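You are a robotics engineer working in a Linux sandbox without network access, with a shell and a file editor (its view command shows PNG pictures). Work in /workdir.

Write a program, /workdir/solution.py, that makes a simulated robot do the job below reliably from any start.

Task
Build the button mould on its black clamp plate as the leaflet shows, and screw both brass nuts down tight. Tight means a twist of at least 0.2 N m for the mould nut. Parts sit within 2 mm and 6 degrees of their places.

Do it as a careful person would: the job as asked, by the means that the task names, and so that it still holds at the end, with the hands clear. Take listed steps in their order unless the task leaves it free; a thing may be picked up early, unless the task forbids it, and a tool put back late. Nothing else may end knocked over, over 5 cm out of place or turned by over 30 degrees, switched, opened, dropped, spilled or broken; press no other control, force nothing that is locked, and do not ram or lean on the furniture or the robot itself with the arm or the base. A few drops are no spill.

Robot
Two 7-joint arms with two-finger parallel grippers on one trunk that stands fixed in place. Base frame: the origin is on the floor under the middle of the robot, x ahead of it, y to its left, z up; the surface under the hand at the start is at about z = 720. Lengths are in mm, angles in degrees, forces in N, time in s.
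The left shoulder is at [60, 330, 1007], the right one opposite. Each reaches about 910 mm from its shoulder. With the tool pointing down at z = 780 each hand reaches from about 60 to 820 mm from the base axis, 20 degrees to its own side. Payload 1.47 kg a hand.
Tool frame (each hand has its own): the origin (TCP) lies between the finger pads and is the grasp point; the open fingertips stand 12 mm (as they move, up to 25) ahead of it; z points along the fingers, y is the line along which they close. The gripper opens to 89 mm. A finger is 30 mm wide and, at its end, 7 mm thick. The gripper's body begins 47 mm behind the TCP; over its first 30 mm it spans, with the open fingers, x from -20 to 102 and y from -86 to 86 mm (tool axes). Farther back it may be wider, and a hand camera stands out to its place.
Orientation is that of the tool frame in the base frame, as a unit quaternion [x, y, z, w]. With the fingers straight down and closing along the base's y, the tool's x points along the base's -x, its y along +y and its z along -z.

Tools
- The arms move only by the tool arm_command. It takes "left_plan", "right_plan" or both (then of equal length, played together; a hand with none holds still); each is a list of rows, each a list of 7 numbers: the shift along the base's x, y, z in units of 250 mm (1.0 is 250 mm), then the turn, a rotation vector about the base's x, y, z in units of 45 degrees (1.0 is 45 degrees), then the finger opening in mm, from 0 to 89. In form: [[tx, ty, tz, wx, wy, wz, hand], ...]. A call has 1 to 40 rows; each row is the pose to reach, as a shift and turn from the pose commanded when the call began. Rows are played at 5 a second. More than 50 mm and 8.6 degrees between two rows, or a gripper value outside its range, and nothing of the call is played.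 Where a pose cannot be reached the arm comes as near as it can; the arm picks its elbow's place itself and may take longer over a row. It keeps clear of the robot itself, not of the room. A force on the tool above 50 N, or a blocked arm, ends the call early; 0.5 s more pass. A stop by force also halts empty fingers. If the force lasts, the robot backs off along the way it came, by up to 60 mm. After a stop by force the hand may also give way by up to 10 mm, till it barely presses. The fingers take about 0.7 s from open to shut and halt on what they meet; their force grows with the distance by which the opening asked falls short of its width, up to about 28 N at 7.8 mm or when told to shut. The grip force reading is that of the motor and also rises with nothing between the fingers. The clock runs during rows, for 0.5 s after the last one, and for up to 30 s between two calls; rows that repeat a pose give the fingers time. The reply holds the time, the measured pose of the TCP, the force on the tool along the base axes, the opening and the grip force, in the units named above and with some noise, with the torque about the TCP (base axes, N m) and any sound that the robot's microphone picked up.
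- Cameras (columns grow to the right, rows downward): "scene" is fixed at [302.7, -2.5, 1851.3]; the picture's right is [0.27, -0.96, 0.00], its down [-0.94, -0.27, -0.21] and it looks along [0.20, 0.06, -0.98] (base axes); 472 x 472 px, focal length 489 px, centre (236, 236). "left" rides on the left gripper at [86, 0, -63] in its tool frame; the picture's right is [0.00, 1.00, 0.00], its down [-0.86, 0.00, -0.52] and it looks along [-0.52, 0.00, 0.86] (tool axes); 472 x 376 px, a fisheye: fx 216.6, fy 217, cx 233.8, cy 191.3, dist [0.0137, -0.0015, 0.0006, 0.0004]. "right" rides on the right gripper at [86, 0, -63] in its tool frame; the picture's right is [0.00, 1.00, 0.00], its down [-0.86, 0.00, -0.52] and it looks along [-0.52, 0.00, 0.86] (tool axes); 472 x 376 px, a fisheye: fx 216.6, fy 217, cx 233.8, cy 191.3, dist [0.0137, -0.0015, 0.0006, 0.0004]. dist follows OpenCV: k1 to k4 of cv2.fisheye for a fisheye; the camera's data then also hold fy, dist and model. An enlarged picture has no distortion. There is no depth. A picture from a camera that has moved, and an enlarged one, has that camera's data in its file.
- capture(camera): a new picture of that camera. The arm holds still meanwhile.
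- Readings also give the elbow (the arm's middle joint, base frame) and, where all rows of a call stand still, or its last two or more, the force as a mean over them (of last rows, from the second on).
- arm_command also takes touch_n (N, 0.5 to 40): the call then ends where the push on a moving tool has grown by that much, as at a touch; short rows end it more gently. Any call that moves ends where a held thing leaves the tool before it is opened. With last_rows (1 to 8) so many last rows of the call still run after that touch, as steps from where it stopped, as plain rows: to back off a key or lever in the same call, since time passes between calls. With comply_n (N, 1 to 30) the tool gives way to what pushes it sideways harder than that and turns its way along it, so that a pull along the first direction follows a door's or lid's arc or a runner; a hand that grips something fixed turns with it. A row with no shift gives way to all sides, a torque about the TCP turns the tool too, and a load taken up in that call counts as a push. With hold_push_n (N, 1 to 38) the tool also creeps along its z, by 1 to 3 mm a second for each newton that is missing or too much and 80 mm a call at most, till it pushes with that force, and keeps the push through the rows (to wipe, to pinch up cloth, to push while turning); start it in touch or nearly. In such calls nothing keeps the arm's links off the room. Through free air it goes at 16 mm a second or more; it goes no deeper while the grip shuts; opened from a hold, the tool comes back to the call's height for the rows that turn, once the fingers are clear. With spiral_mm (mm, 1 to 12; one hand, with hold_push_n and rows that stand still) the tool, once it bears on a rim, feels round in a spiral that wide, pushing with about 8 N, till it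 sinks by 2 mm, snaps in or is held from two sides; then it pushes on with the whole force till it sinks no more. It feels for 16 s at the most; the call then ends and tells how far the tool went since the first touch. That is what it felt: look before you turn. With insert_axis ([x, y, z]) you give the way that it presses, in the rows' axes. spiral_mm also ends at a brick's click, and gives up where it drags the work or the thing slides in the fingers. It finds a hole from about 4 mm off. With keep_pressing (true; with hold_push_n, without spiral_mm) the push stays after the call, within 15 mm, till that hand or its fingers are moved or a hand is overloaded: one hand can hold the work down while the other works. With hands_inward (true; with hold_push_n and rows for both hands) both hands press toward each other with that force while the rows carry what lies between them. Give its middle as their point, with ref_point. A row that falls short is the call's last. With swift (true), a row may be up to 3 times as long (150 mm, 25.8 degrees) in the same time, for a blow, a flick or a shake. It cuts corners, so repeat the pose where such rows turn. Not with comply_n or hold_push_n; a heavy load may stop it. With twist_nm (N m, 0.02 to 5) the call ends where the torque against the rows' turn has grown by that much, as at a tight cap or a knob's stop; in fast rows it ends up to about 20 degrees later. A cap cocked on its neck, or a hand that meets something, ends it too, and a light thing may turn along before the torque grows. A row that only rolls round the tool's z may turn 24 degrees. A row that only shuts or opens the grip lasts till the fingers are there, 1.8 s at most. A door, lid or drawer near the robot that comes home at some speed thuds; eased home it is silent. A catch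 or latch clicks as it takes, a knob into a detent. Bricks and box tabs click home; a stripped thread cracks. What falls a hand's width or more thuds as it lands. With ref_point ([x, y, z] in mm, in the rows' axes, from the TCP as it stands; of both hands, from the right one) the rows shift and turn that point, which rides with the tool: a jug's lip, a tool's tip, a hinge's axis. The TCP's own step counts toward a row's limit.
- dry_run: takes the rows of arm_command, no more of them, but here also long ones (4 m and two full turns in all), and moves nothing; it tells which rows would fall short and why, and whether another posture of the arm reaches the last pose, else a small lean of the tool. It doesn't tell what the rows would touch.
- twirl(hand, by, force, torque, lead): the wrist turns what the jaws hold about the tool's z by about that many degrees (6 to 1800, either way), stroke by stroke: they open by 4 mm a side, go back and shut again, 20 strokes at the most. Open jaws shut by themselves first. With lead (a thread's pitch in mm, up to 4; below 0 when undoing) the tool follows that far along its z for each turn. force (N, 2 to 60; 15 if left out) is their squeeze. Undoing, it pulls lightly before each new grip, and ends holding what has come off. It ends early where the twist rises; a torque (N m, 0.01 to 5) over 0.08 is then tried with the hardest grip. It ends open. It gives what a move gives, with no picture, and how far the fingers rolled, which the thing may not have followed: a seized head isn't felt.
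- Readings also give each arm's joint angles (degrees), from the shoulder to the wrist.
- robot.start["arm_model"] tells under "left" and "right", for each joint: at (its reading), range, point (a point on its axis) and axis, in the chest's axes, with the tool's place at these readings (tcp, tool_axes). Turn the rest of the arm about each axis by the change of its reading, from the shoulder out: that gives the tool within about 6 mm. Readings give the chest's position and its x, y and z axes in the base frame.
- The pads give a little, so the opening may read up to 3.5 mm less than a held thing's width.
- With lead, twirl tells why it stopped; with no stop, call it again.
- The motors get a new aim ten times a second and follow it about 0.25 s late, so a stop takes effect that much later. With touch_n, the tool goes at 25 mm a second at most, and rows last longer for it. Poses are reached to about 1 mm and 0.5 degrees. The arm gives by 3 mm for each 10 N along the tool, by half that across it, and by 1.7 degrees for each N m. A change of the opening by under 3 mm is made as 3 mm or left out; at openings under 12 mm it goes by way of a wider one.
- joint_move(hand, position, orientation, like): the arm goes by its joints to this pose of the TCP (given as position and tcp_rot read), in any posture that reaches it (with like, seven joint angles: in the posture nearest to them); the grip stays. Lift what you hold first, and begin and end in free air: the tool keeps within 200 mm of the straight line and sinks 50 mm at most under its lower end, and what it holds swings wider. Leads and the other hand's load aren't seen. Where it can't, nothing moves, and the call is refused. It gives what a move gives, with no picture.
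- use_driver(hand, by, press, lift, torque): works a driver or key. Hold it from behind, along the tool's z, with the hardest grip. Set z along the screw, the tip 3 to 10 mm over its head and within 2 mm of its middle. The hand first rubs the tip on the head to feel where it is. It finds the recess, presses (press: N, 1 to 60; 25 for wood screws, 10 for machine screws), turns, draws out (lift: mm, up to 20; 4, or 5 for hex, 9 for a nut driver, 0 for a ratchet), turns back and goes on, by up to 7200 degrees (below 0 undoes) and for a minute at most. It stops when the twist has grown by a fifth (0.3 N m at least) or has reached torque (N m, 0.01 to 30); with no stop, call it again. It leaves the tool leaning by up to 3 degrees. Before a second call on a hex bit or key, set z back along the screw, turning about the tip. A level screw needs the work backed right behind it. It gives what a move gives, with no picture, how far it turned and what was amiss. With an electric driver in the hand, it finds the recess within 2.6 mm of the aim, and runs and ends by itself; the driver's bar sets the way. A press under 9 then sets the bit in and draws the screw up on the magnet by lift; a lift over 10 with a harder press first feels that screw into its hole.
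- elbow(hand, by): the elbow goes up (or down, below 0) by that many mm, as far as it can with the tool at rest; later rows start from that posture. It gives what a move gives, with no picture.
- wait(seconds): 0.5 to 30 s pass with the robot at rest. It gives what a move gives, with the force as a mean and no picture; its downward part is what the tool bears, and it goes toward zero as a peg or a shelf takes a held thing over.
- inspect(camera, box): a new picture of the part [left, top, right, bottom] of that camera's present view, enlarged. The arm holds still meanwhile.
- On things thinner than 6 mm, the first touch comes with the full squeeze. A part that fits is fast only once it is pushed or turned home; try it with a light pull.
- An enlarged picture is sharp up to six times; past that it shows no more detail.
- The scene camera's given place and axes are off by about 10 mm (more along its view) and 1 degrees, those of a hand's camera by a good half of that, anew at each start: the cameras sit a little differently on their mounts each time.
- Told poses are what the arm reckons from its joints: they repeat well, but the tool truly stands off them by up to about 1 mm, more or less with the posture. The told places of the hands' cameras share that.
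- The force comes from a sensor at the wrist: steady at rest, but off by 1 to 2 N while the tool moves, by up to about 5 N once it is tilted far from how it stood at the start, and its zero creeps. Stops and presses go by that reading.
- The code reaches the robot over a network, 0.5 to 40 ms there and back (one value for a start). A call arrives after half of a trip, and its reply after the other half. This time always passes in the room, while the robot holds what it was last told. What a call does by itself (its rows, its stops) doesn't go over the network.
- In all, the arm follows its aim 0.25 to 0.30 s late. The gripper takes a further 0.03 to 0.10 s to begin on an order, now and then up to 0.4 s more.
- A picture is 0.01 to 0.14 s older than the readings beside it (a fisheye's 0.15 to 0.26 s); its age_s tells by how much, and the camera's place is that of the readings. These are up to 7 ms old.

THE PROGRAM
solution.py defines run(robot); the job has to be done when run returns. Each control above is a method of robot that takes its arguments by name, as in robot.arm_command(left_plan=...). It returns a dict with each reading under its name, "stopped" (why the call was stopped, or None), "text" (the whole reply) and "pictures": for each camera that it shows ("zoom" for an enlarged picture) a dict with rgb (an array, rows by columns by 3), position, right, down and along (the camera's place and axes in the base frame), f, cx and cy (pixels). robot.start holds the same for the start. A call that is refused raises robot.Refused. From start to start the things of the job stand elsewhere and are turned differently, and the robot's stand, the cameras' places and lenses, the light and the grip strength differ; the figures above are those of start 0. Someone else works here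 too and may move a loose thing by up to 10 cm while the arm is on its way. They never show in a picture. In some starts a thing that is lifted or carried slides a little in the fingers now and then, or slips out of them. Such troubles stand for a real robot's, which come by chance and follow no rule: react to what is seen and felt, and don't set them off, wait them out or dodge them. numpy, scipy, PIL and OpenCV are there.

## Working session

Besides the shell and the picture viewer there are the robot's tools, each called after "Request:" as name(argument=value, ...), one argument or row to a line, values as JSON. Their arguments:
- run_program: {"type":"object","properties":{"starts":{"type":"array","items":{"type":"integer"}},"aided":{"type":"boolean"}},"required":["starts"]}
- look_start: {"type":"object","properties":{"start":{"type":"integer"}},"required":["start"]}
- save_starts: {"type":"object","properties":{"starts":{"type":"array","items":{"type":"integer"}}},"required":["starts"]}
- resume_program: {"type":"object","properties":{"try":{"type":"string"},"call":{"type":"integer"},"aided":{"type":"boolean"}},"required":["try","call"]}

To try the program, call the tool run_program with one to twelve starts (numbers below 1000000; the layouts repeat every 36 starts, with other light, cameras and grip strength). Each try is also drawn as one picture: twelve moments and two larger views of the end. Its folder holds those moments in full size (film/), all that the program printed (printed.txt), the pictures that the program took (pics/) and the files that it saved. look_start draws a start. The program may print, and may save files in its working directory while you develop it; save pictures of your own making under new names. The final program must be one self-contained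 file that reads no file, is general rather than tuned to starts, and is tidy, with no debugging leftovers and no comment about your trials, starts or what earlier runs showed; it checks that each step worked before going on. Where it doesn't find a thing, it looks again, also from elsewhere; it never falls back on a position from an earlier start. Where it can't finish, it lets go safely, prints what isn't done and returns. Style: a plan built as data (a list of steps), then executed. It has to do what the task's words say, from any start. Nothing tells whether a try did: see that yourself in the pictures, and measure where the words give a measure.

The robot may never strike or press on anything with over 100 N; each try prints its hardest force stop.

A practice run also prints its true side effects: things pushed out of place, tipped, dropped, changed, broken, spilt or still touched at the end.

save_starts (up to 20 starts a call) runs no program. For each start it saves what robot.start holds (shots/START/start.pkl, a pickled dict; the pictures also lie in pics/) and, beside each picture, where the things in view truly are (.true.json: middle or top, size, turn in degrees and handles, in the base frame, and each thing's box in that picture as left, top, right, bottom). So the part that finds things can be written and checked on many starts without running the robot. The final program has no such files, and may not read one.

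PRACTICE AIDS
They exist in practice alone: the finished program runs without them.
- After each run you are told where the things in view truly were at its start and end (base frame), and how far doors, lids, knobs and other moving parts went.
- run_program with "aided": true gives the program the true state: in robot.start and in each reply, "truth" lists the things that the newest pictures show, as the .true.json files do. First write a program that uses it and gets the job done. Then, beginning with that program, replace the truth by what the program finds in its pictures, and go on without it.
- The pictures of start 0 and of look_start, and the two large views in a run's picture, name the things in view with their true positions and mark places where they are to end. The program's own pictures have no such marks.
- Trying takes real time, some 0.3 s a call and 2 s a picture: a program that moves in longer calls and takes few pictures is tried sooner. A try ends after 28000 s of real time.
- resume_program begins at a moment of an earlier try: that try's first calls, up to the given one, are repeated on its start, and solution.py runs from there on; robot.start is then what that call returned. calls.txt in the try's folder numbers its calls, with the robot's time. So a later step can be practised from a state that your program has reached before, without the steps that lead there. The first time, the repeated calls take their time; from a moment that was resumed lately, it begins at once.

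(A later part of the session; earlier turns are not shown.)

```bash
cd /workdir; ls; wc -l src/*.py dev/*.py; cat src/a_base.py src/b_shapes.py
```

```text
dev
pics
runs
shots
solution.py
src
start0
    82 src/a_base.py
   149 src/b_shapes.py
   109 src/b_things.py
   145 src/c_arm.py
   193 src/d_vision.py
   154 src/e_bench.py
   100 src/f_planner.py
   254 src/g_skills.py
    11 dev/build.py
    40 dev/collect.py
     6 dev/ed.py
    74 dev/hooks.py
    32 dev/kinds0.py
    20 dev/lib.py
    48 dev/lib0.py
    24 dev/m10.py
    14 dev/m11.py
    17 dev/m12.py
    12 dev/m13.py
    24 dev/m14.py
    28 dev/m5.py
    19 dev/m6.py
    15 dev/m7.py
     7 dev/m8.py
    26 dev/m9.py
    29 dev/meas0.py
    41 dev/meas1.py
    69 dev/meas2.py
    55 dev/meas3.py
    25 dev/meas4.py
    14 dev/mont.py
     9 dev/q1.py
    10 dev/q2.py
    24 dev/t1.py
    23 dev/t2.py
    83 dev/vis0.py
  1985 total
"""Builds the button mould on its clamp plate and screws both nuts down.

Every thing has a wire model that is fitted to the hand cameras' pictures. The plan (PLAN) is a
list of steps; for each one the program picks a hand and a grip that are in reach and clear of
the neighbours, fetches the part, measures it in the fingers, and feels it home.
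Lengths are in mm, angles in degrees, forces in N.
"""
import itertools
from dataclasses import dataclass, field

import cv2
import numpy as np
from scipy.optimize import least_squares
from scipy.spatial.transform import Rotation

TABLE = 720.0
SIDES = ('left', 'right')


class Trouble(Exception):
    """A step went wrong in a way that a new attempt may mend."""


# ---------------------------------------------------------------------------------- geometry

inv = np.linalg.inv
norm = np.linalg.norm


def pose(place=(0, 0, 0), axes=None):
    frame = np.eye(4)
    frame[:3, 3] = place
    if axes is not None:
        frame[:3, :3] = axes
    return frame


def twist(step):
    """The pose for a shift (first three) and a rotation vector (last three)."""
    return pose(step[:3], Rotation.from_rotvec(step[3:], degrees=True).as_matrix())


def untwist(frame):
    return np.r_[frame[:3, 3], Rotation.from_matrix(frame[:3, :3]).as_rotvec(degrees=True)]


def blend(start, end, part):
    return start @ twist(part * untwist(inv(start) @ end))


def upright(x, y, z=TABLE, yaw=0.0):
    return twist([x, y, z, 0, 0, yaw])


def raised(frame, by):
    return pose((0, 0, by)) @ frame


def carry(frame, points):
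    return np.asarray(points, float) @ frame[:3, :3].T + frame[:3, 3]


def heading(vector):
    return np.degrees(np.arctan2(vector[1], vector[0]))


def wrap(angle, period=360.0):
    return (angle + period / 2) % period - period / 2


def gap(a, b):
    """Distance of two poses, seen from above."""
    return norm(a[:2, 3] - b[:2, 3])


def tool_axes(yaw, lean=0.0):
    """Fingers down, the camera on the side that yaw names; lean tips the fingers that way."""
    return Rotation.from_euler('ZY', [yaw, -lean], degrees=True).as_matrix() @ np.diag([1., -1, -1])


def lean_of(tool):
    return np.degrees(np.arcsin(tool[2, 0]))


# ------------------------------------------------------------------------------------ shapes

@dataclass
class Solid:
    """A box, or a drum round its z, given by its middle and its half sizes."""
    frame: np.ndarray
    half: np.ndarray
    drum: bool = False

    def moved(self, frame):
        return Solid(frame @ self.frame, self.half, self.drum)

    def hides(self, eye, points, margin):
        back = inv(self.frame)
        start, half = carry(back, points), self.half + margin
        way = carry(back, eye) - start
        way[np.abs(way) < 1e-9] = 1e-9
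        ends = np.sort([(-half - start) / way, (half - start) / way], axis=0)
        if self.drum:
            length = (way[:, :2] ** 2).sum(1)
            middle = -(start * way)[:, :2].sum(1) / length
            chord = middle ** 2 - ((start[:, :2] ** 2).sum(1) - half[0] ** 2) / length
            ends[:, :, 0] = ends[:, :, 1] = middle + np.sqrt(np.maximum(chord, 0)) * [[-1], [1]]
        return np.maximum(ends[0].max(1), 0) < np.minimum(ends[1].min(1), 1)

    def distance(self, points):
        local = np.abs(carry(inv(self.frame), points))
        if self.drum:
            local[:, 0], local[:, 1] = norm(local[:, :2], axis=1), 0
        out = local - self.half
        return norm(np.maximum(out, 0), axis=1) + np.minimum(out.max(1), 0)

    def skin(self):
        step = max(3.0, self.half.max() / 25)
        grid = np.stack(np.meshgrid(*(np.linspace(-1, 1, int(2 * h / step) + 2) for h in self.half)), -1)
        grid = grid[np.abs(grid).max(-1) > 0.999]
        if self.drum:
            flat = grid[:, :2]
            flat *= np.abs(flat).max(1, keepdims=True) / np.maximum(norm(flat, axis=1, keepdims=True), 1e-9)
        return carry(self.frame, grid * self.half)

    def sides(self, eye):
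        """The two lines that bound a drum as this eye sees it."""
        seen, (radius, _, high) = carry(inv(self.frame), eye), self.half
        if norm(seen[:2]) < 1.5 * radius:
            return np.zeros((0, 2, 3))
        angles = np.arctan2(seen[1], seen[0]) + np.array([1, -1]) * np.arccos(radius / norm(seen[:2]))
        return np.vstack([stroke(*carry(self.frame, [(x, y, -high), (x, y, high)]))
                          for x, y in radius * np.c_[np.cos(angles), np.sin(angles)]])


def stroke(start, end):
    """Points along a straight edge, each with the edge's direction."""
    way = np.subtract(end, start)
    count = int(np.clip(norm(way) / 1.5, 2, 60))
    points = start + (np.arange(count)[:, None] + 0.5) / count * way
    return np.stack([points, np.tile(way / norm(way), (count, 1))], 1)


def between(low, high):
    return Solid(pose(np.add(low, high) / 2), np.abs(np.subtract(high, low)) / 2)


@dataclass
class Shape:
    """Edges to look for and solids that are in the way. The origin is under the middle."""
    edges: np.ndarray = field(default_factory=lambda: np.zeros((0, 2, 3)))
    solids: tuple = ()

    def __add__(self, other):
        return Shape(np.vstack([self.edges, other.edges]), self.solids + other.solids)

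    def moved(self, frame):
        edges = self.edges @ frame[:3, :3].T
        edges[:, 0] += frame[:3, 3]
        return Shape(edges, tuple(solid.moved(frame) for solid in self.solids))

    def at(self, *places):
        return sum((self.moved(pose((*place, 0)[:3])) for place in places), Shape())

    def paired(self, x, y=0):
        return self.at((x, y), (-x, -y))

    def hides(self, eye, points, margin):
        hidden = np.zeros(len(points), bool)
        for solid in self.solids:
            hidden |= solid.hides(eye, points, margin)
        return hidden

    def distance(self, points):
        return np.min([solid.distance(points) for solid in self.solids], axis=0)

    def skin(self):
        return np.vstack([solid.skin() for solid in self.solids])

    def visible(self, eye):
        edges = np.vstack([self.edges, *(solid.sides(eye) for solid in self.solids if solid.drum)])
        return edges[~self.hides(eye, edges[:, 0], -0.25)]


def circle(radius, z):
    angles = np.linspace(0, 2 * np.pi, max(20, int(4 * radius)), endpoint=False)
    out = np.c_[np.cos(angles), np.sin(angles), 0 * angles]
    return Shape(np.stack([radius * out + (0, 0, z), np.cross((0, 0, 1), out)], 1))


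def polygon(corners):
    corners = np.array(corners, float)
    return Shape(np.vstack([stroke(a, b) for a, b in zip(corners, np.roll(corners, 1, 0))]))


def rectangle(length, width, z):
    return polygon([(a * length / 2, b * width / 2, z) for a, b in ((1, 1), (1, -1), (-1, -1), (-1, 1))])


def block(length, width, height, bevel=0.0):
    solid = between((-length / 2, -width / 2, 0), (length / 2, width / 2, height))
    return rectangle(length - 2 * bevel, width - 2 * bevel, height) + Shape(solids=(solid,))


def plate(length, width, height):
    return block(length, width, height) + rectangle(length, width, 0)


def drum(radius, low, high, chamfer=0.0):
    solid = Solid(pose((0, 0, (low + high) / 2)), np.array([radius, radius, (high - low) / 2]), True)
    return Shape(solids=(solid,)) + circle(radius - chamfer, high)


def fingertip(opening):
    """How far the fingertips stand ahead of the TCP."""
    return np.sqrt(55 ** 2 - (opening / 2 - 9.035) ** 2) - 30.04


def hand(opening, closing_to=None):
    """The gripper with its camera, in the tool frame."""
    boxes = [((-20, -50, -62), (20, 50, -47)), ((-30, -54, -100), (30, 54, -62)),
             ((-38, -50, -220), (38, 50, -100)), ((-52, -18, -122), (-30, 18, -80)),
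             ((30, -10, -130), (60, 10, -90)), ((55, -10, -105), (80, 10, -68))]
    tip = fingertip(closing_to or opening)
    for side in (1, -1):
        for wide, inner, outer, back, front in ((15, 0, 7, -38, 0), (10, 7, 14, -20, -4), (12, 7, 20, -38, -20),
                                                (16, 0, 27, -58, -38), (8, 22, 44, -85, -48)):
            boxes.append(((-wide, side * (opening / 2 + inner), tip + back),
                          (wide, side * (opening / 2 + outer), tip + front)))
    boxes.append(((74, -13, -95), (112, 13, -55)))
    return Shape(solids=tuple(between(low, high) for low, high in boxes))
```

```bash
cd /workdir; cat src/b_things.py src/c_arm.py
```

```text
# ------------------------------------------------------------------------------------ things

@dataclass(eq=False)
class Kind:
    name: str
    shape: Shape
    face: Shape             # a line on its top face
    colour: tuple           # of that face, against the table
    symmetry: float = 0     # the turn that leaves it as it was; 0 for a round thing
    width: float = 0        # between the fingers, along its y
    tips: float = 0         # height of the fingertips over its foot

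    @property
    def height(self):
        return self.face.edges[0, 0, 2]

    @property
    def size(self):
        return norm(self.shape.edges[:, 0, :2], axis=1).max()

    @property
    def yaws(self):
        return np.arange(0, max(self.symmetry, 1), 3.0)


GREY, BRASS, WOOD = (-.18, -.19), (-.04, .31), (-.09, -.03)
BOLT = polygon([(5.55 * np.sin(a), 5.55 * np.cos(a), 17.7) for a in np.arange(6) * np.pi / 3])
CLAMP = Kind('clamp plate', block(200, 96, 14, .5) + BOLT.paired(90, 37) + BOLT.paired(90, -37)
             + drum(4, 14, 104, 1).paired(63) + drum(3, 14, 60, 1.1).paired(38)
             + drum(3, 14, 23, 1.1).paired(63, 17) + drum(3, 14, 23, 1.1).paired(63, -17),
             rectangle(186, 84, 14), (-.15, -.16), 180)
RACK = Kind('pin rack', block(190, 40, 16) + circle(5.8, 16).paired(72) + circle(5.8, 16).paired(24),
            rectangle(180, 30, 16), WOOD, 180)
STAND = Kind('wooden block', block(40, 40, 25) + circle(4.5, 25), rectangle(30, 30, 25), WOOD, 90)
SLOPE = twist([0, 0, 1, 60, 0, 0])
LEAFLET = Kind('leaflet', block(420, 320, 2).moved(SLOPE @ pose((0, 160, -2))),
               Shape(stroke(np.array([-210, 2, 1]), (210, 2, 1))), (-.15, -.12), 360)

EJECTOR = Kind('ejector plate', plate(96, 50, 10) + circle(3.45, 10).paired(38) + circle(6.7, 10).paired(17),
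               rectangle(88, 42, 10), (.62, -.07), 180, 50, 2.5)
RETAINER = Kind('retainer plate', plate(96, 50, 10) + circle(3.3, 10).paired(38) + circle(3.3, 10).paired(17),
                rectangle(88, 42, 10), (-.63, .17), 180, 50, 2.5)
RISER = Kind('riser block', plate(26, 54, 36) + circle(4.45, 36) + circle(3.5, 36).paired(0, 17),
             rectangle(18, 46, 36), (-.55, -.56), 180, 54, 24)
CORE = Kind('core plate', plate(152, 54, 18) + circle(4.5, 18).paired(63) + circle(3.5, 18).paired(38)
            + circle(12.5, 18).paired(17) + circle(5.4, 18).paired(49, 16), rectangle(144, 46, 18), GREY, 180, 54, 5)
CAVITY = Kind('cavity plate', plate(152, 54, 22) + circle(4.4, 22).paired(63) + circle(5.3, 22).paired(49, 16)
              + circle(4.1, 22), rectangle(144, 46, 22), BRASS, 180, 54, 6)
PIN = Kind('ejector pin', drum(6, 0, 4) + drum(3, 4, 59.5, 1), circle(1, 59.5), GREY, 0, 6, 42)
SPRING = Kind('return spring', drum(7, 0, 16) + circle(7, 0) + circle(3.6, 16), circle(5.3, 16), (-.04, .62), 0, 14, 5)
INSERT = Kind('core insert', drum(12, 0, 8) + circle(12, 0) + drum(9, 8, 20, 1) + circle(3.9, 20),
              circle(6, 20), (.28, .26), 0, 18, 10.5)
PILLAR = Kind('guide pillar', drum(5, 0, 36, 1), circle(2, 36), GREY, 0, 10, 22)
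SPRUE = Kind('sprue bush', drum(3.9, 0, 22) + drum(11, 22, 34, .8) + circle(11, 22) + circle(4.8, 34),
             circle(7.5, 34), GREY, 0, 22, 24.5)
RING = Kind('locating ring', drum(24, 0, 10, .7) + circle(24, 0) + circle(12.1, 10), circle(18, 10), GREY, 0, 48, 2.5)
NUT = Kind('mould nut', drum(12.7, 0, 13.5, .7) + circle(4.9, 13.5), circle(8.5, 13.5), (0, .62), 0, 26, 3)


@dataclass(eq=False)
class Thing:
    kind: Kind
    pose: np.ndarray

    @property
    def shape(self):
        return self.kind.shape.moved(self.pose)

    @property
    def top(self):
        return carry(self.pose, (0, 0, self.kind.height))

    def overlaps(self, shape):
        return shape.distance(np.vstack([self.shape.skin(), (self.top + self.pose[:3, 3]) / 2])).min() < -1.5


def together(things):
    return sum((thing.shape for thing in things), Shape())


@dataclass(eq=False)
class Step:
    kind: Kind
    seat: tuple     # where its foot belongs, in the clamp plate's frame
    entry: float    # the height at which its foot first meets the mould


PLAN = [
    Step(EJECTOR, (0, 0, 14), 60),
    Step(PIN, (17, 0, 20), 24),
    Step(PIN, (-17, 0, 20), 24),
    Step(RETAINER, (0, 0, 24), 79.5),
    Step(SPRING, (38, 0, 34), 60),
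    Step(SPRING, (-38, 0, 34), 60),
    Step(RISER, (63, 0, 14), 104),
    Step(RISER, (-63, 0, 14), 104),
    Step(CORE, (0, 0, 50), 104),
    Step(INSERT, (17, 0, 60), 79.5),
    Step(INSERT, (-17, 0, 60), 79.5),
    Step(PILLAR, (49, 16, 54), 68),
    Step(PILLAR, (-49, -16, 54), 68),
    Step(CAVITY, (0, 0, 68), 104),
    Step(SPRUE, (0, 0, 68), 90),
    Step(RING, (0, 0, 90), 102),
    Step(NUT, (63, 0, 90), 104),
    Step(NUT, (-63, 0, 90), 104),
]


# -------------------------------------------------------------------------------------- arms

CAMERA = pose((86, 0, -63.4), np.array([[0, 1, 0], [-.8559, 0, -.5171], [-.5171, 0, .8559]]).T)
UPPER_AND_FOREARM, WRIST_OFFSET, WRIST_TO_TCP = 648.8, 76.0, 247.0
TRAVEL_Z = 875.0     # the empty fingers clear the studs
CARRY_Z = 842.0      # and so does the foot of a carried part
HAND_SKIN = hand(89).skin()[::7]


class Arm:
    """One arm with its gripper and camera. Poses are those of the tool, as the arm tells them."""

    def __init__(self, robot, side):
        self.robot, self.side = robot, side
        self.sign = 1 if side == 'left' else -1
        start = robot.start
        self.shoulder = np.add(start['chest position'], start['arm_model'][side]['point'][0])
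        self.lens = start['pictures'][side]
        self.home = pose(self.shoulder * [1, 1, 0] + [400, self.sign * 130, 980], tool_axes(self.sign * 18))
        self.mount, self.table_chroma = np.eye(4), None
        self.take(start)
        self.aim = self.tool
        self.asked = self.opening

    def take(self, reply):
        def read(name):
            return np.array(reply[f'{self.side}_{name}'], float)
        self.tool = pose(read('position'), Rotation.from_quat(read('tcp_rot')).as_matrix())
        self.force, self.moment = read('force'), read('moment')
        self.opening, self.joints = float(read('opening')), read('joint angles')
        return reply

    def bearing(self, tool):
        return heading(tool[:3, 3] - WRIST_TO_TCP * tool[:3, 2] - self.shoulder)

    def roll(self, tool):
        """How far the last joint stands from the middle of its range."""
        return wrap(heading(tool[:3, 0]) - self.bearing(tool))

    def spare_reach(self, tool):
        out = tool[:3, 3] - WRIST_TO_TCP * tool[:3, 2] - self.shoulder
        along = out @ tool[:3, 2]
        return UPPER_AND_FOREARM - np.hypot(norm(out - along * tool[:3, 2]) - WRIST_OFFSET, along)

    def play(self, poses, opening=None, **options):
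        """One call through these poses; returns why it ended early, or None."""
        if opening is not None:
            self.asked = float(np.clip(opening, 0, 89))
        rows = []
        for target in poses:
            turn = Rotation.from_matrix(target[:3, :3] @ self.aim[:3, :3].T).as_rotvec(degrees=True)
            rows.append([*((target[:3, 3] - self.aim[:3, 3]) / 250), *(turn / 45), self.asked])
        reply = self.take(self.robot.arm_command(**{f'{self.side}_plan': rows}, **options))
        if reply['stopped']:
            way = [blend(start, end, part) for start, end in zip((self.aim, *poses), poses)
                   for part in np.linspace(0, 1, 5 + int(2 * norm(end - start)))]
            self.aim = min(way, key=lambda point: norm((point - self.tool)[:3] * (60, 60, 60, 1)))
        else:
            self.aim = poses[-1]
        return reply['stopped']

    def line(self, start, end, step, turn=8.0):
        """Poses from start to end; the yaw goes the way that the last joint can."""
        def numbers(tool, roll):
            yaw = heading(tool[:3, 0])
            yaw += 360 * round((self.bearing(tool) + roll - yaw) / 360)
            plain = tool_axes(yaw, lean_of(tool))
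            return np.r_[tool[:3, 3], yaw, lean_of(tool), untwist(pose(axes=plain.T @ tool[:3, :3]))[3:]]
        a, b = numbers(start, self.roll(start)), numbers(end, self.roll(end))
        count = int(max(1, np.ceil(norm((b - a)[:3]) / step), np.ceil(norm((b - a)[3:]) / turn)))
        return [pose(v[:3], tool_axes(*v[3:5])) @ twist([0, 0, 0, *v[5:]])
                for v in np.linspace(a, b, count + 1)[1:]]

    def go(self, *waypoints, step=45.0, opening=None, rest=1, **options):
        """Straight lines through the waypoints; returns why it ended early, or None."""
        poses = []
        for start, end in zip((self.aim, *waypoints), waypoints):
            poses += self.line(start, end, step)
        poses += [poses[-1]] * rest
        while poses:
            turns = [norm(untwist(inv(self.aim) @ target)[3:]) for target in poses[:40]]
            count = next((i for i, turn in enumerate(turns) if turn > 165), len(turns))
            stopped = self.play(poses[:count], opening, **options)
            if stopped:
                return stopped
            poses = poses[count:]
        return None

    def move(self, *waypoints, **options):
        stopped = self.go(*waypoints, **options)
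        miss = untwist(inv(waypoints[-1]) @ self.tool)
        if stopped or norm(miss[:3]) > 4 or norm(miss[3:]) > 2:
            self.aim = self.tool
            raise Trouble(f'the {self.side} hand did not get there ({stopped or "out of reach"})')
        self.aim = blend(self.aim, self.tool, 0.25)

    def fingers(self, opening):
        self.play([self.aim] * 2, opening)

    def rest(self):
        self.take(self.robot.wait(seconds=0.5))

    def straighten(self):
        """At home, back into the posture with the elbow up."""
        if abs(self.joints[2]) > 50:
            self.take(self.robot.joint_move(
                hand=self.side, position=list(self.home[:3, 3]),
                orientation=list(Rotation.from_matrix(self.home[:3, :3]).as_quat()),
                like=[-18, 0, 0, 120, 0, 60, 0]))
            self.aim = self.tool

    def camera(self):
        return self.tool @ CAMERA @ self.mount

    def look(self, points):
        """An enlarged picture that holds these points, as far as the lens shows them."""
        seen = carry(inv(self.camera()), points)
        flat = np.clip(seen[:, :2] / np.maximum(seen[:, 2:], 1), (-1.5, -1.15), (1.5, 1.0))
        low, high = flat.min(0), flat.max(0)
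        half = np.maximum((high - low) / 2, 0.17)
        corners = (low + high) / 2 + half * np.array([[-1, -1], [1, -1], [-1, 1], [1, 1]])
        radius = np.maximum(norm(corners, axis=1, keepdims=True), 1e-6)
        lens = self.lens
        u, v = (corners * np.arctan(radius) / radius * lens['f'] + (lens['cx'], lens['cy'])).T
        rows, columns = lens['rgb'].shape[:2]
        box = np.clip([max(u[0], u[2]), max(v[0], v[1]), min(u[1], u[3]), min(v[2], v[3])],
                      0, [columns, rows] * 2)
        reply = self.robot.inspect(camera=self.side, box=[float(edge) for edge in box])
        return View(reply['pictures']['zoom'], self)


def overhead(point, height, yaw, lean):
    """The tool pose that puts the camera that high over a point."""
    axes = tool_axes(yaw, lean)
    return pose(np.add(point, (0, 0, height)) - axes @ CAMERA[:3, 3], axes)


def square(point, half):
    return np.add(point, [(a * half, b * half, 0) for a in (-1, 1) for b in (-1, 1)])


def grown(points, by):
    return np.vstack([points + way * by for way in (*np.eye(3), *-np.eye(3))])
```

```bash
cd /workdir; cat src/d_vision.py
```

```text
# ------------------------------------------------------------------------------------ vision

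OPPONENTS = np.array([[.577, .577, .577], [1.06, -1.06, 0], [.5, .5, -1]], np.float32)
CLEAR_EDGE = 0.06


class View:
    """An enlarged picture from a hand's camera."""

    def __init__(self, picture, arm):
        left, _, right = np.linalg.svd(np.array([picture[k] for k in ('right', 'down', 'along')]).T)
        self.tool = pose(arm.tool[:3, 3], left @ right @ CAMERA[:3, :3].T)
        self.told, self.arm = self.tool @ CAMERA, arm
        self.fingers = Shape(solids=hand(arm.opening).moved(self.tool).solids[6:-1])
        self.focal, self.centre = picture['f'], np.array([picture['cx'], picture['cy']]) - 0.5
        self.rgb = picture['rgb']
        self.size = np.array(self.rgb.shape[1::-1])

    @property
    def camera(self):
        return self.told @ self.arm.mount

    def smooth(self):
        return cv2.GaussianBlur(self.rgb.astype(np.float32), (0, 0), 0.8)

    def pixels(self, points):
        """Where points, given in the camera's frame, fall."""
        return self.centre + self.focal * points[..., :2] / np.maximum(points[..., 2:], 1)

    def shows(self, points, border=3):
        pixels = self.pixels(carry(inv(self.camera), points))
        return ((pixels > border) & (pixels < self.size - 1 - border)).all(-1)

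    def clear(self, points, hiding):
        """Which of these points are in the picture with nothing before them."""
        clear = self.shows(points)
        clear[clear] = ~(self.fingers + hiding).hides(self.camera[:3, 3], points[clear], 0.7)
        return clear


def sample(image, pixels):
    pixels = pixels.astype(np.float32)
    return cv2.remap(image, pixels[..., 0], pixels[..., 1], cv2.INTER_LINEAR, borderMode=cv2.BORDER_REPLICATE)


def nearest_edges(image, pixels, normals, radius):
    """For each pixel, how far along its normal the best edge lies, and that edge's contrast."""
    step = max(1.0, radius / 8)
    count = int(np.ceil(radius / step))
    offsets = np.arange(-count - 2, count + 3) * step
    line = pixels[:, None] + offsets[:, None] * normals[:, None]
    along = normals[:, None, ::-1] * (1, -1)
    profile = np.mean([sample(image, line + aside * along) for aside in (-2, 0, 2)], axis=0)
    slope = norm((profile[:, 2:] - profile[:, :-2]) @ OPPONENTS.T, axis=2)
    before, here, after = slope[:, :-2], slope[:, 1:-1], slope[:, 2:]
    peaks = np.where((here >= before) & (here > after), here / (profile[:, 2:-2].mean(2) + 30), 0)
    best = (np.arange(len(pixels)), (np.sqrt(peaks) * np.exp(-(offsets[2:-2] / radius) ** 2)).argmax(1))
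    bend = np.minimum(before[best] - 2 * here[best] + after[best], -1e-9)
    nudge = np.clip((before[best] - after[best]) / bend / 2, -0.5, 0.5)
    return offsets[2:-2][best[1]] + nudge * step, peaks[best]


class Match:
    """The edges of a shape that one view shows, and where the picture has them."""

    def __init__(self, view, image, shape, seen, radius, hiding):
        edges = shape.visible(inv(seen)[:3, 3])
        edges = edges[view.clear(carry(view.camera @ seen, edges[:, 0]), hiding)]
        self.view, self.points = view, edges[:, 0]
        local = carry(seen, self.points)
        pixels = view.pixels(local)
        along = view.pixels(carry(seen, self.points + 0.1 * edges[:, 1])) - pixels
        self.normals = along[:, ::-1] * (1, -1) / np.maximum(norm(along, axis=1, keepdims=True), 1e-9)
        self.found, self.contrast, self.scale = pixels, np.zeros(0), 1.0
        if len(edges):
            self.scale = view.focal / np.median(local[:, 2])
            offsets, self.contrast = nearest_edges(image, pixels, self.normals, max(2.0, radius * self.scale))
            self.found = pixels + offsets[:, None] * self.normals

    def misses(self, seen):
        """In mm, across each edge."""
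        return ((self.view.pixels(carry(seen, self.points)) - self.found) * self.normals).sum(1) / self.scale


def adjust(views, shape, seen_by, spread, radius, hiding=Shape()):
    """Finds the numbers x for which the shape, posed by seen_by(x) in each view's camera frame,
    lies on the pictures' edges; spread tells how far each may be from 0. Gives x and the share
    of the edges that were met."""
    spread = np.array(spread, float)
    free = np.flatnonzero(spread)
    images = [view.smooth() for view in views]
    x = np.zeros(len(spread))
    for reach in np.geomspace(radius, 0.9, 3 + int(radius)):
        matches = [Match(view, image, shape, seen, reach, hiding)
                   for view, image, seen in zip(views, images, seen_by(x))]
        contrast = np.concatenate([match.contrast for match in matches])
        if len(contrast) < 12:
            return x, 0.0

        def misses(numbers):
            return np.concatenate([match.misses(seen) for match, seen in zip(matches, seen_by(numbers))])
        miss = misses(x)
        slopes = np.array([misses(x + 0.01 * np.eye(len(x))[i]) - miss for i in free]).T / 0.01
        change = np.zeros(len(free))
        for _ in range(4):
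            weight = np.minimum(contrast / 0.2, 1) ** 2 / (1 + ((miss + slopes @ change) / (reach / 4)) ** 2)
            weighed = slopes.T * weight / (0.7 * reach) ** 2
            change = -np.linalg.solve(weighed @ slopes + np.diag(spread[free] ** -2),
                                      weighed @ miss + x[free] / spread[free] ** 2)
        x[free] += change
    return x, float(np.mean((np.abs(misses(x)) < 0.6) & (contrast > CLEAR_EDGE)))


def fit(views, shape, guess, spread, radius, hiding=Shape()):
    """The shape's pose near the guess, and the share of its edges that were met."""
    x, share = adjust(views, shape, lambda x: [inv(view.camera) @ guess @ twist(x) for view in views],
                      spread, radius, hiding)
    return guess @ twist(x), share


def chroma(rgb):
    """Red over green and green over blue; shadow leaves them as they are."""
    return -np.diff(np.log(rgb + 6.0), axis=-1)


def likeness(rgb, colour, table):
    """From 0 to 1: how well pixels show a colour, which is told against the table's. Glare half counts."""
    colour, seen = np.array(colour, np.float32), chroma(rgb) - table.astype(np.float32)
    like = np.exp(-((seen - colour) ** 2).sum(-1) / max(0.55 * norm(colour), 0.12) ** 2)
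    return np.maximum(like, np.clip((rgb.max(-1) - 235) / 20, 0, 0.6))


def ground_map(views, grid, colour):
    """For each point of a level grid: its edge, as a vector at twice the edge's angle, and its
    likeness to a colour, both as means over the views."""
    total = np.zeros((*grid.shape[:2], 4), np.float32)
    for view in views:
        shown = 8 * np.argwhere(view.shows(grid[::8, ::8]))
        if not len(shown):
            continue
        patch = tuple(slice(max(0, low - 8), high + 8) for low, high in zip(shown.min(0), shown.max(0)))
        flat = sample(view.smooth(), view.pixels(carry(inv(view.camera), grid[patch])))
        by_x, by_y = np.gradient(flat @ OPPONENTS.T, axis=(0, 1))
        edge = ((by_x + 1j * by_y) ** 2).sum(2) / (flat.mean(2) + 30) ** 2
        edge /= np.abs(edge) + CLEAR_EDGE ** 2
        layers = edge.real, edge.imag, likeness(flat, colour, view.arm.table_chroma), np.ones(edge.shape)
        total[patch] += np.dstack(layers) * view.shows(grid[patch])[..., None]
    return total[..., :3] / np.maximum(total[..., 3:], 1)


def sightings(views, kind, low, high, yaws):
    """The likeliest poses of a kind of thing on the table, between two corners, with their scores."""
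    face = kind.face.edges
    level = kind.height
    edges = kind.shape.visible(np.array([0, 0, 5000.]))
    edges = edges[np.abs(edges[:, 0, 2] - level) < 4]
    size = norm(np.vstack([edges, face])[:, 0, :2], axis=1).max()
    cell = 1 + int(size > 26) + int(size > 90)
    half = int(size / cell) + 2
    cells = (np.subtract(high, low) // cell).astype(int) + 2 * half
    x, y = np.mgrid[:cells[0] * cell, :cells[1] * cell] + np.reshape(low, (2, 1, 1)) - half * cell - (cell - 1) / 2
    ground = ground_map(views, np.dstack([x, y, np.full(x.shape, TABLE + level)]), kind.colour)
    layers = cv2.split(cv2.resize(ground, tuple(cells[::-1]), interpolation=cv2.INTER_AREA))

    def mean_over(layer, points, weights):
        pattern = np.zeros((2 * half + 1,) * 2, np.float32)
        np.add.at(pattern, tuple(np.rint(points[:, :2] / cell + half).astype(int).T), weights / len(points))
        return cv2.filter2D(layer, -1, pattern)[half:-half, half:-half]
    scores = []
    for yaw in yaws:
        turn = upright(0, 0, 0, yaw)
        points, ways = carry(turn, edges[:, 0]), carry(turn, edges[:, 1])
        wanted = -(ways[:, 0] + 1j * ways[:, 1]) ** 2
        scores.append((mean_over(layers[0], points, wanted.real) + mean_over(layers[1], points, wanted.imag))
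                      * mean_over(layers[2], carry(turn, face[:, 0]), 1.0))
    best, which = np.max(scores, axis=0), np.argmax(scores, axis=0)
    peaks = np.argwhere((best >= cv2.dilate(best, np.ones((9, 9)))) & (best > 0.03))
    return [(float(best[peak]), Thing(kind, upright(*(low + cell * np.array(peak)), yaw=yaws[which[peak]])))
            for peak in sorted(map(tuple, peaks), key=best.__getitem__, reverse=True)[:80]]


def settle(views, thing, radius=3.0, hiding=Shape()):
    """Slides a thing on its support to where the views show it; gives the share of edges met."""
    views = [view for view in views if view.shows(thing.shape.edges[:, 0]).mean() > 0.2]
    spread = [radius, radius, 0, 0, 0, 2 * bool(thing.kind.symmetry)]
    fits = [fit([view], thing.kind.shape, thing.pose, spread, radius, hiding) for view in views]
    if not fits:
        return 0.0
    weights = [share ** 4 * view.shows(thing.shape.edges[:, 0]).mean() ** 2 + 1e-9 for view, (_, share) in zip(views, fits)]
    thing.pose = thing.pose @ twist(np.average([untwist(inv(thing.pose) @ found) for found, _ in fits], 0, weights))
    return float(np.mean([share for _, share in fits]))
```

```bash
cd /workdir; cat src/e_bench.py src/f_planner.py
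```

```text
# ------------------------------------------------------------------------------------- bench

WHOLE_TABLE = np.array([[240, -580], [950, 580]])
STATIONS = ((400, 410), (400, 140), (750, 140), (750, 410))


class Bench:
    """What stands where on the table, and the ways to find that out."""

    def __init__(self, robot):
        self.arms = [Arm(robot, side) for side in SIDES]
        self.mould = CLAMP.shape    # with the parts that are in, in the clamp plate's frame
        self.clamp = {}             # its pose as each arm has it
        self.fixtures, self.loose, self.leaflet, self.rack = [], [], None, None
        self.todo, self.grip, self.last_seen = list(PLAN), None, None

    def scenery(self, arm, but=None):
        return self.mould.moved(self.clamp[arm]) + together(
            thing for thing in self.fixtures + self.loose if thing is not but)

    def use(self, arm):
        for other in self.arms:
            if other is not arm:
                self.fly(other, other.home)
                other.straighten()

    def pulled_back(self, arm, tool, spare=12):
        """This pose, or the nearest one toward the shoulder that is in reach and off the leaflet."""
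        back = pose(np.append((arm.shoulder - tool[:3, 3])[:2], 0) / norm((arm.shoulder - tool[:3, 3])[:2]) * 8)
        for _ in range(40):
            if arm.spare_reach(tool) > spare and (
                    self.leaflet is None or self.leaflet.shape.distance(carry(tool, HAND_SKIN)).min() > spare):
                break
            tool = back @ tool
        return tool

    def fly(self, arm, target, height=TRAVEL_Z, **options):
        """Up, across and, ready to stop at a touch, down."""
        if norm(untwist(inv(arm.aim) @ target)) < 1:
            return
        up, over = (raised(tool, max(0, height - tool[2, 3])) for tool in (arm.aim, target))
        arm.move(*(self.pulled_back(arm, tool, 2) for tool in (up, *arm.line(up, over, 45))), **options)
        if height > target[2, 3]:
            arm.move(target, step=5, touch_n=8, rest=2)

    def scan(self, arm, point, yaw=0.0):
        """Four enlarged pictures from high over a point."""
        point = np.append(point[:2], TABLE)
        self.fly(arm, self.pulled_back(arm, overhead(point, 340, yaw, 15)), opening=89)
        return [arm.look(square(corner, 125)) for corner in square(point, 80)]

    def survey(self, shift=0):
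        views = []
        for arm in self.arms:
            self.use(arm)
            own = [view for x, y in STATIONS for view in self.scan(arm, (x - shift, arm.sign * (y - shift)))]
            arm.table_chroma = np.median([chroma(view.rgb[::8, ::8]) for view in own], axis=(0, 1, 2))
            views += own
        return views

    def calibrate(self, arm, clamp):
        """Views of the clamp plate from all round tell how the camera sits on the hand."""
        self.use(arm)
        marks = CLAMP.shape.edges[::12, 0]
        seen = []

        def misses(x):
            return np.concatenate([x[:6] / [6, 6, 6, .7, .7, .7]] + [
                (carry(told @ twist(x[:6]) @ plate_pose, marks) - carry(upright(*x[6:8], yaw=x[8]), marks)).ravel() / 2
                for told, plate_pose in seen])
        x = np.r_[np.zeros(6), clamp[:2, 3], heading(clamp[:, 0])]
        for roll, lean, aside in ((-110, 0, 0), (-70, 15, 70), (-30, 30, -70), (0, 5, 70),
                                  (30, 25, 70), (70, 10, -70), (110, 0, 0)):
            axes = tool_axes(heading(clamp[:3, 3] - arm.shoulder) + roll, lean)
            tool = pose(clamp[:3, 3] - axes @ carry(CAMERA, (aside, -55, 230)), axes)
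            self.fly(arm, self.pulled_back(arm, raised(tool, max(0, TRAVEL_Z - tool[2, 3]))), rest=3)
            view = arm.look(grown(carry(clamp, marks), 15))
            guesses = sightings([view], CLAMP, x[6:8] - 30, x[6:8] + 30, x[8] + np.arange(-4.5, 5, 1.5))[:2]
            fits = [fit([view], CLAMP.shape, guess.pose, [5, 5, 12, 1, 1, 2], 9) for _, guess in guesses]
            found, share = max(fits, key=lambda result: result[1], default=(None, 0))
            if share > 0.6:
                seen.append((view.told, inv(view.camera) @ found))
                x = least_squares(misses, x, loss='soft_l1', f_scale=0.4).x
                arm.mount, clamp = twist(x[:6]), upright(*x[6:8], yaw=x[8])
        if len(seen) < 4:
            raise Trouble('the clamp plate was not seen clearly')
        self.clamp[arm] = clamp

    def find_fixtures(self, views):
        self.fixtures = []
        for kind in (LEAFLET, RACK, STAND):
            yaws = np.arange(-125, -55, 1.0) if kind is LEAFLET else kind.yaws
            rated = []
            for score, thing in self.free(sightings(views, kind, *WHOLE_TABLE, yaws), 3):
                radius = 15 if kind is LEAFLET else 4
                near = [view for view in views if view.shows(thing.shape.edges[:, 0]).any()]
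                thing.pose, share = fit(near, kind.shape, thing.pose, [radius, 4, 0, 0, 0, 1], radius)
                rated.append((score * (1 + share), thing))
            if not rated:
                raise Trouble(f'the {kind.name} was not found')
            self.fixtures.append(max(rated, key=lambda entry: entry[0])[1])
            self.leaflet = self.fixtures[0]
        self.rack = self.fixtures[1]

    def free(self, seen, count, but=None):
        """The first sightings that do not lie in something that is already known."""
        known = self.scenery(self.arms[0], but)
        if self.leaflet:
            known += Shape(solids=(between((-225, 0, -10), (225, 400, 300)),)).moved(self.leaflet.pose)
        return list(itertools.islice((entry for entry in seen if not entry[1].overlaps(known)), count))

    def take_stock(self, views, low, high):
        """Finds the loose parts between two corners anew, the large ones first."""
        def inside(thing):
            return (low < thing.pose[:2, 3]).all() and (thing.pose[:2, 3] < high).all()
        self.loose = [thing for thing in self.loose if not inside(thing)]
        wanted = [step.kind for step in self.todo]
        for thing in self.loose:
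            wanted.remove(thing.kind)
        for large in (True, False):
            seen = []
            for kind in dict.fromkeys(wanted):
                if (kind.size > 20) == large and kind is not PIN:
                    seen += self.free(sightings(views, kind, low, high, kind.yaws), 3 if large else 5)
            if not large and PIN in wanted:
                pins = (Thing(PIN, self.rack.pose @ pose((x, 0, 4))) for x in (72, 24, -24, -72))
                seen += [(0.6, pin) for pin in pins if inside(pin)]
            rated = [(score, settle(views, thing, hiding=self.near(thing)), thing) for score, thing in seen if score > .2]
            for score, share, thing in sorted(rated, key=lambda entry: -entry[0] * entry[1]):
                if share > 0.42 and score * share > 0.22 and thing.kind in wanted and self.free([(score, thing)], 1, thing.kind is PIN and self.rack):
                    wanted.remove(thing.kind)
                    self.loose.append(thing)

    def near(self, thing, arm=None):
        """What stands close enough to a thing to hide it or to be in the hand's way."""
        solids = self.scenery(arm or self.arms[0], thing).solids
        return Shape(solids=tuple(solid for solid in solids if solid.distance(thing.top[None])[0] < 170))

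    def explore(self):
        for shift in (0, 60, -40):
            views = self.survey(shift)
            seen = [entry for arm in self.arms for entry in
                    sightings([view for view in views if view.arm is arm], CLAMP, *WHOLE_TABLE, CLAMP.yaws)[:2]]
            for _, clamp in sorted(seen, key=lambda entry: -entry[0])[:1]:
                try:
                    for arm in self.arms[::-1]:
                        self.calibrate(arm, clamp.pose)
                    self.find_fixtures(views)
                    return self.take_stock(views, *WHOLE_TABLE)
                except Trouble as trouble:
                    print(f'Looking again: {trouble}.')
        raise Trouble('the clamp plate, the rack or the leaflet was not found')


# ----------------------------------------------------------------------------------- planner

PLAY = 9.0      # how much wider than a part the fingers stand before and after a grip


LEANS = (0, 10, 20, 30)


@dataclass(eq=False)
class Move:
    """A way for one hand to take a thing from its pose to a seat."""
    cost: float = np.inf
    arm: Arm = None
    thing: Thing = None
    start: np.ndarray = None    # the thing's pose, turned to suit the hand as far as its shape allows
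    seat: np.ndarray = None
    hold: np.ndarray = None     # the tool's pose in the thing's frame
    width: float = 0            # between the fingers


def holds(kind, leans):
    """Ways to hold a part: the cost, the tool's pose in the part's frame, and the width."""
    shifts = (0, 6) if not kind.symmetry else (0, -6, 6) if kind is RISER else (0, -6, 6, -12, 12, -20, 20)
    sides = [(0, kind.width)] + [(90, 26)] * (kind is RISER)
    for lean, shift, (yaw, width) in itertools.product(leans, shifts, sides):
        axes = tool_axes(0, lean)
        tips = np.array([shift, 0, kind.tips + 15 * axes[2, 0]])
        bite = kind.height - (kind.tips if kind.symmetry else tips[2] - shift * axes[2, 0] / axes[0, 0])
        if bite > 3.5:
            yield (lean / 8 + (shift / 8) ** 2 + 20 / bite,
                   upright(0, 0, 0, yaw) @ pose(tips - fingertip(width) * axes[:, 2], axes), width)


def strain(arm, tool, rise):
    """The cost of a pose for the arm, which also has to stand that much higher."""
    spare, roll = min(arm.spare_reach(tool), arm.spare_reach(raised(tool, rise))), abs(arm.roll(tool))
    if spare < 4 or roll > 160:
        return np.inf
    return (max(0, 35 - spare) / 8) ** 2 + (roll / 100) ** 4


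def crowding(tool, gripper, cloud):
    """The cost of what stands close to the hand."""
    lowest = carry(tool, gripper.solids[6].skin())[:, 2].min()
    cloud = cloud[(cloud[:, 2] > lowest - 2) & (norm(cloud[:, :2] - tool[:2, 3], axis=1) < 190)]
    distance = gripper.distance(carry(inv(tool), cloud))
    if lowest < TABLE + 1.7 or distance.min(initial=9) < 1.7:
        return np.inf
    return (7 - distance[cloud[:, 2] > lowest].min(initial=7)) ** 2 / 2


def easiest(arm, kind, places, hold, width, cloud, rise):
    """Of these poses of a part, and their like by its symmetry, the one that suits a hold best."""
    turns = [upright(0, 0, 0, yaw) for yaw in np.arange(0, 360, kind.symmetry or 15)]
    gripper = hand(width + PLAY, width)
    rated = [(strain(arm, place @ turn @ hold, rise), place @ turn) for place in places for turn in turns]
    best, choice = np.inf, None
    for cost, place in sorted(rated, key=lambda entry: entry[0]):
        if cost >= best:
            break
        cost += crowding(place @ hold, gripper, cloud)
        if cost < best:
            best, choice = cost, place
    return best, choice


def best_move(bench, things, seats, rise, leans):
    """The easiest way to take one of these things to one of the seats that seats(arm) gives."""
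    best = Move()
    for arm, thing in itertools.product(bench.arms, things):
        cloud = bench.scenery(arm, thing).skin()
        for cost, hold, width in sorted(holds(thing.kind, leans), key=lambda entry: entry[0]):
            if cost >= best.cost:
                break
            taking, start = easiest(arm, thing.kind, [thing.pose], hold, width, cloud, CARRY_Z - TABLE)
            if cost + taking < best.cost:
                giving, seat = easiest(arm, thing.kind, seats(arm), hold, width, cloud, rise)
                if cost + taking + giving < best.cost:
                    best = Move(cost + taking + giving, arm, thing, start, seat, hold, width)
    return best


def free_spots(bench, thing):
    """Poses on the table, in easy reach of both hands, that leave a thing most room."""
    spots = [upright(x, y, yaw=yaw) for x in range(340, 600, 15) for y in range(-180, 181, 15)
             for yaw in ((-60, -30, 0, 30, 60, 90) if thing.kind.symmetry else (0,))]
    kind = thing.kind
    outline = np.vstack([kind.shape.edges[::10, 0], [(0, side * (kind.width / 2 + 18), 0) for side in (-1, 0, 1)]])
    points = np.array([carry(spot, outline * (1, 1, 0) + (0, 0, 5)) for spot in spots])
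    room = bench.scenery(bench.arms[0], thing).distance(points.reshape(-1, 3)).reshape(len(spots), -1).min(1)
    worth = np.minimum(room, 45) - np.array([gap(spot, upright(480, 0)) for spot in spots]) / 20
    return [spots[i] for i in np.argsort(-worth)[:4] if room[i] > 4]


def best_shift(bench, thing):
    """The easiest way to put a thing where there is room round it."""
    spots = free_spots(bench, thing)
    return best_move(bench, [thing], lambda arm: spots, CARRY_Z - TABLE, (*LEANS, 40, 50))
```

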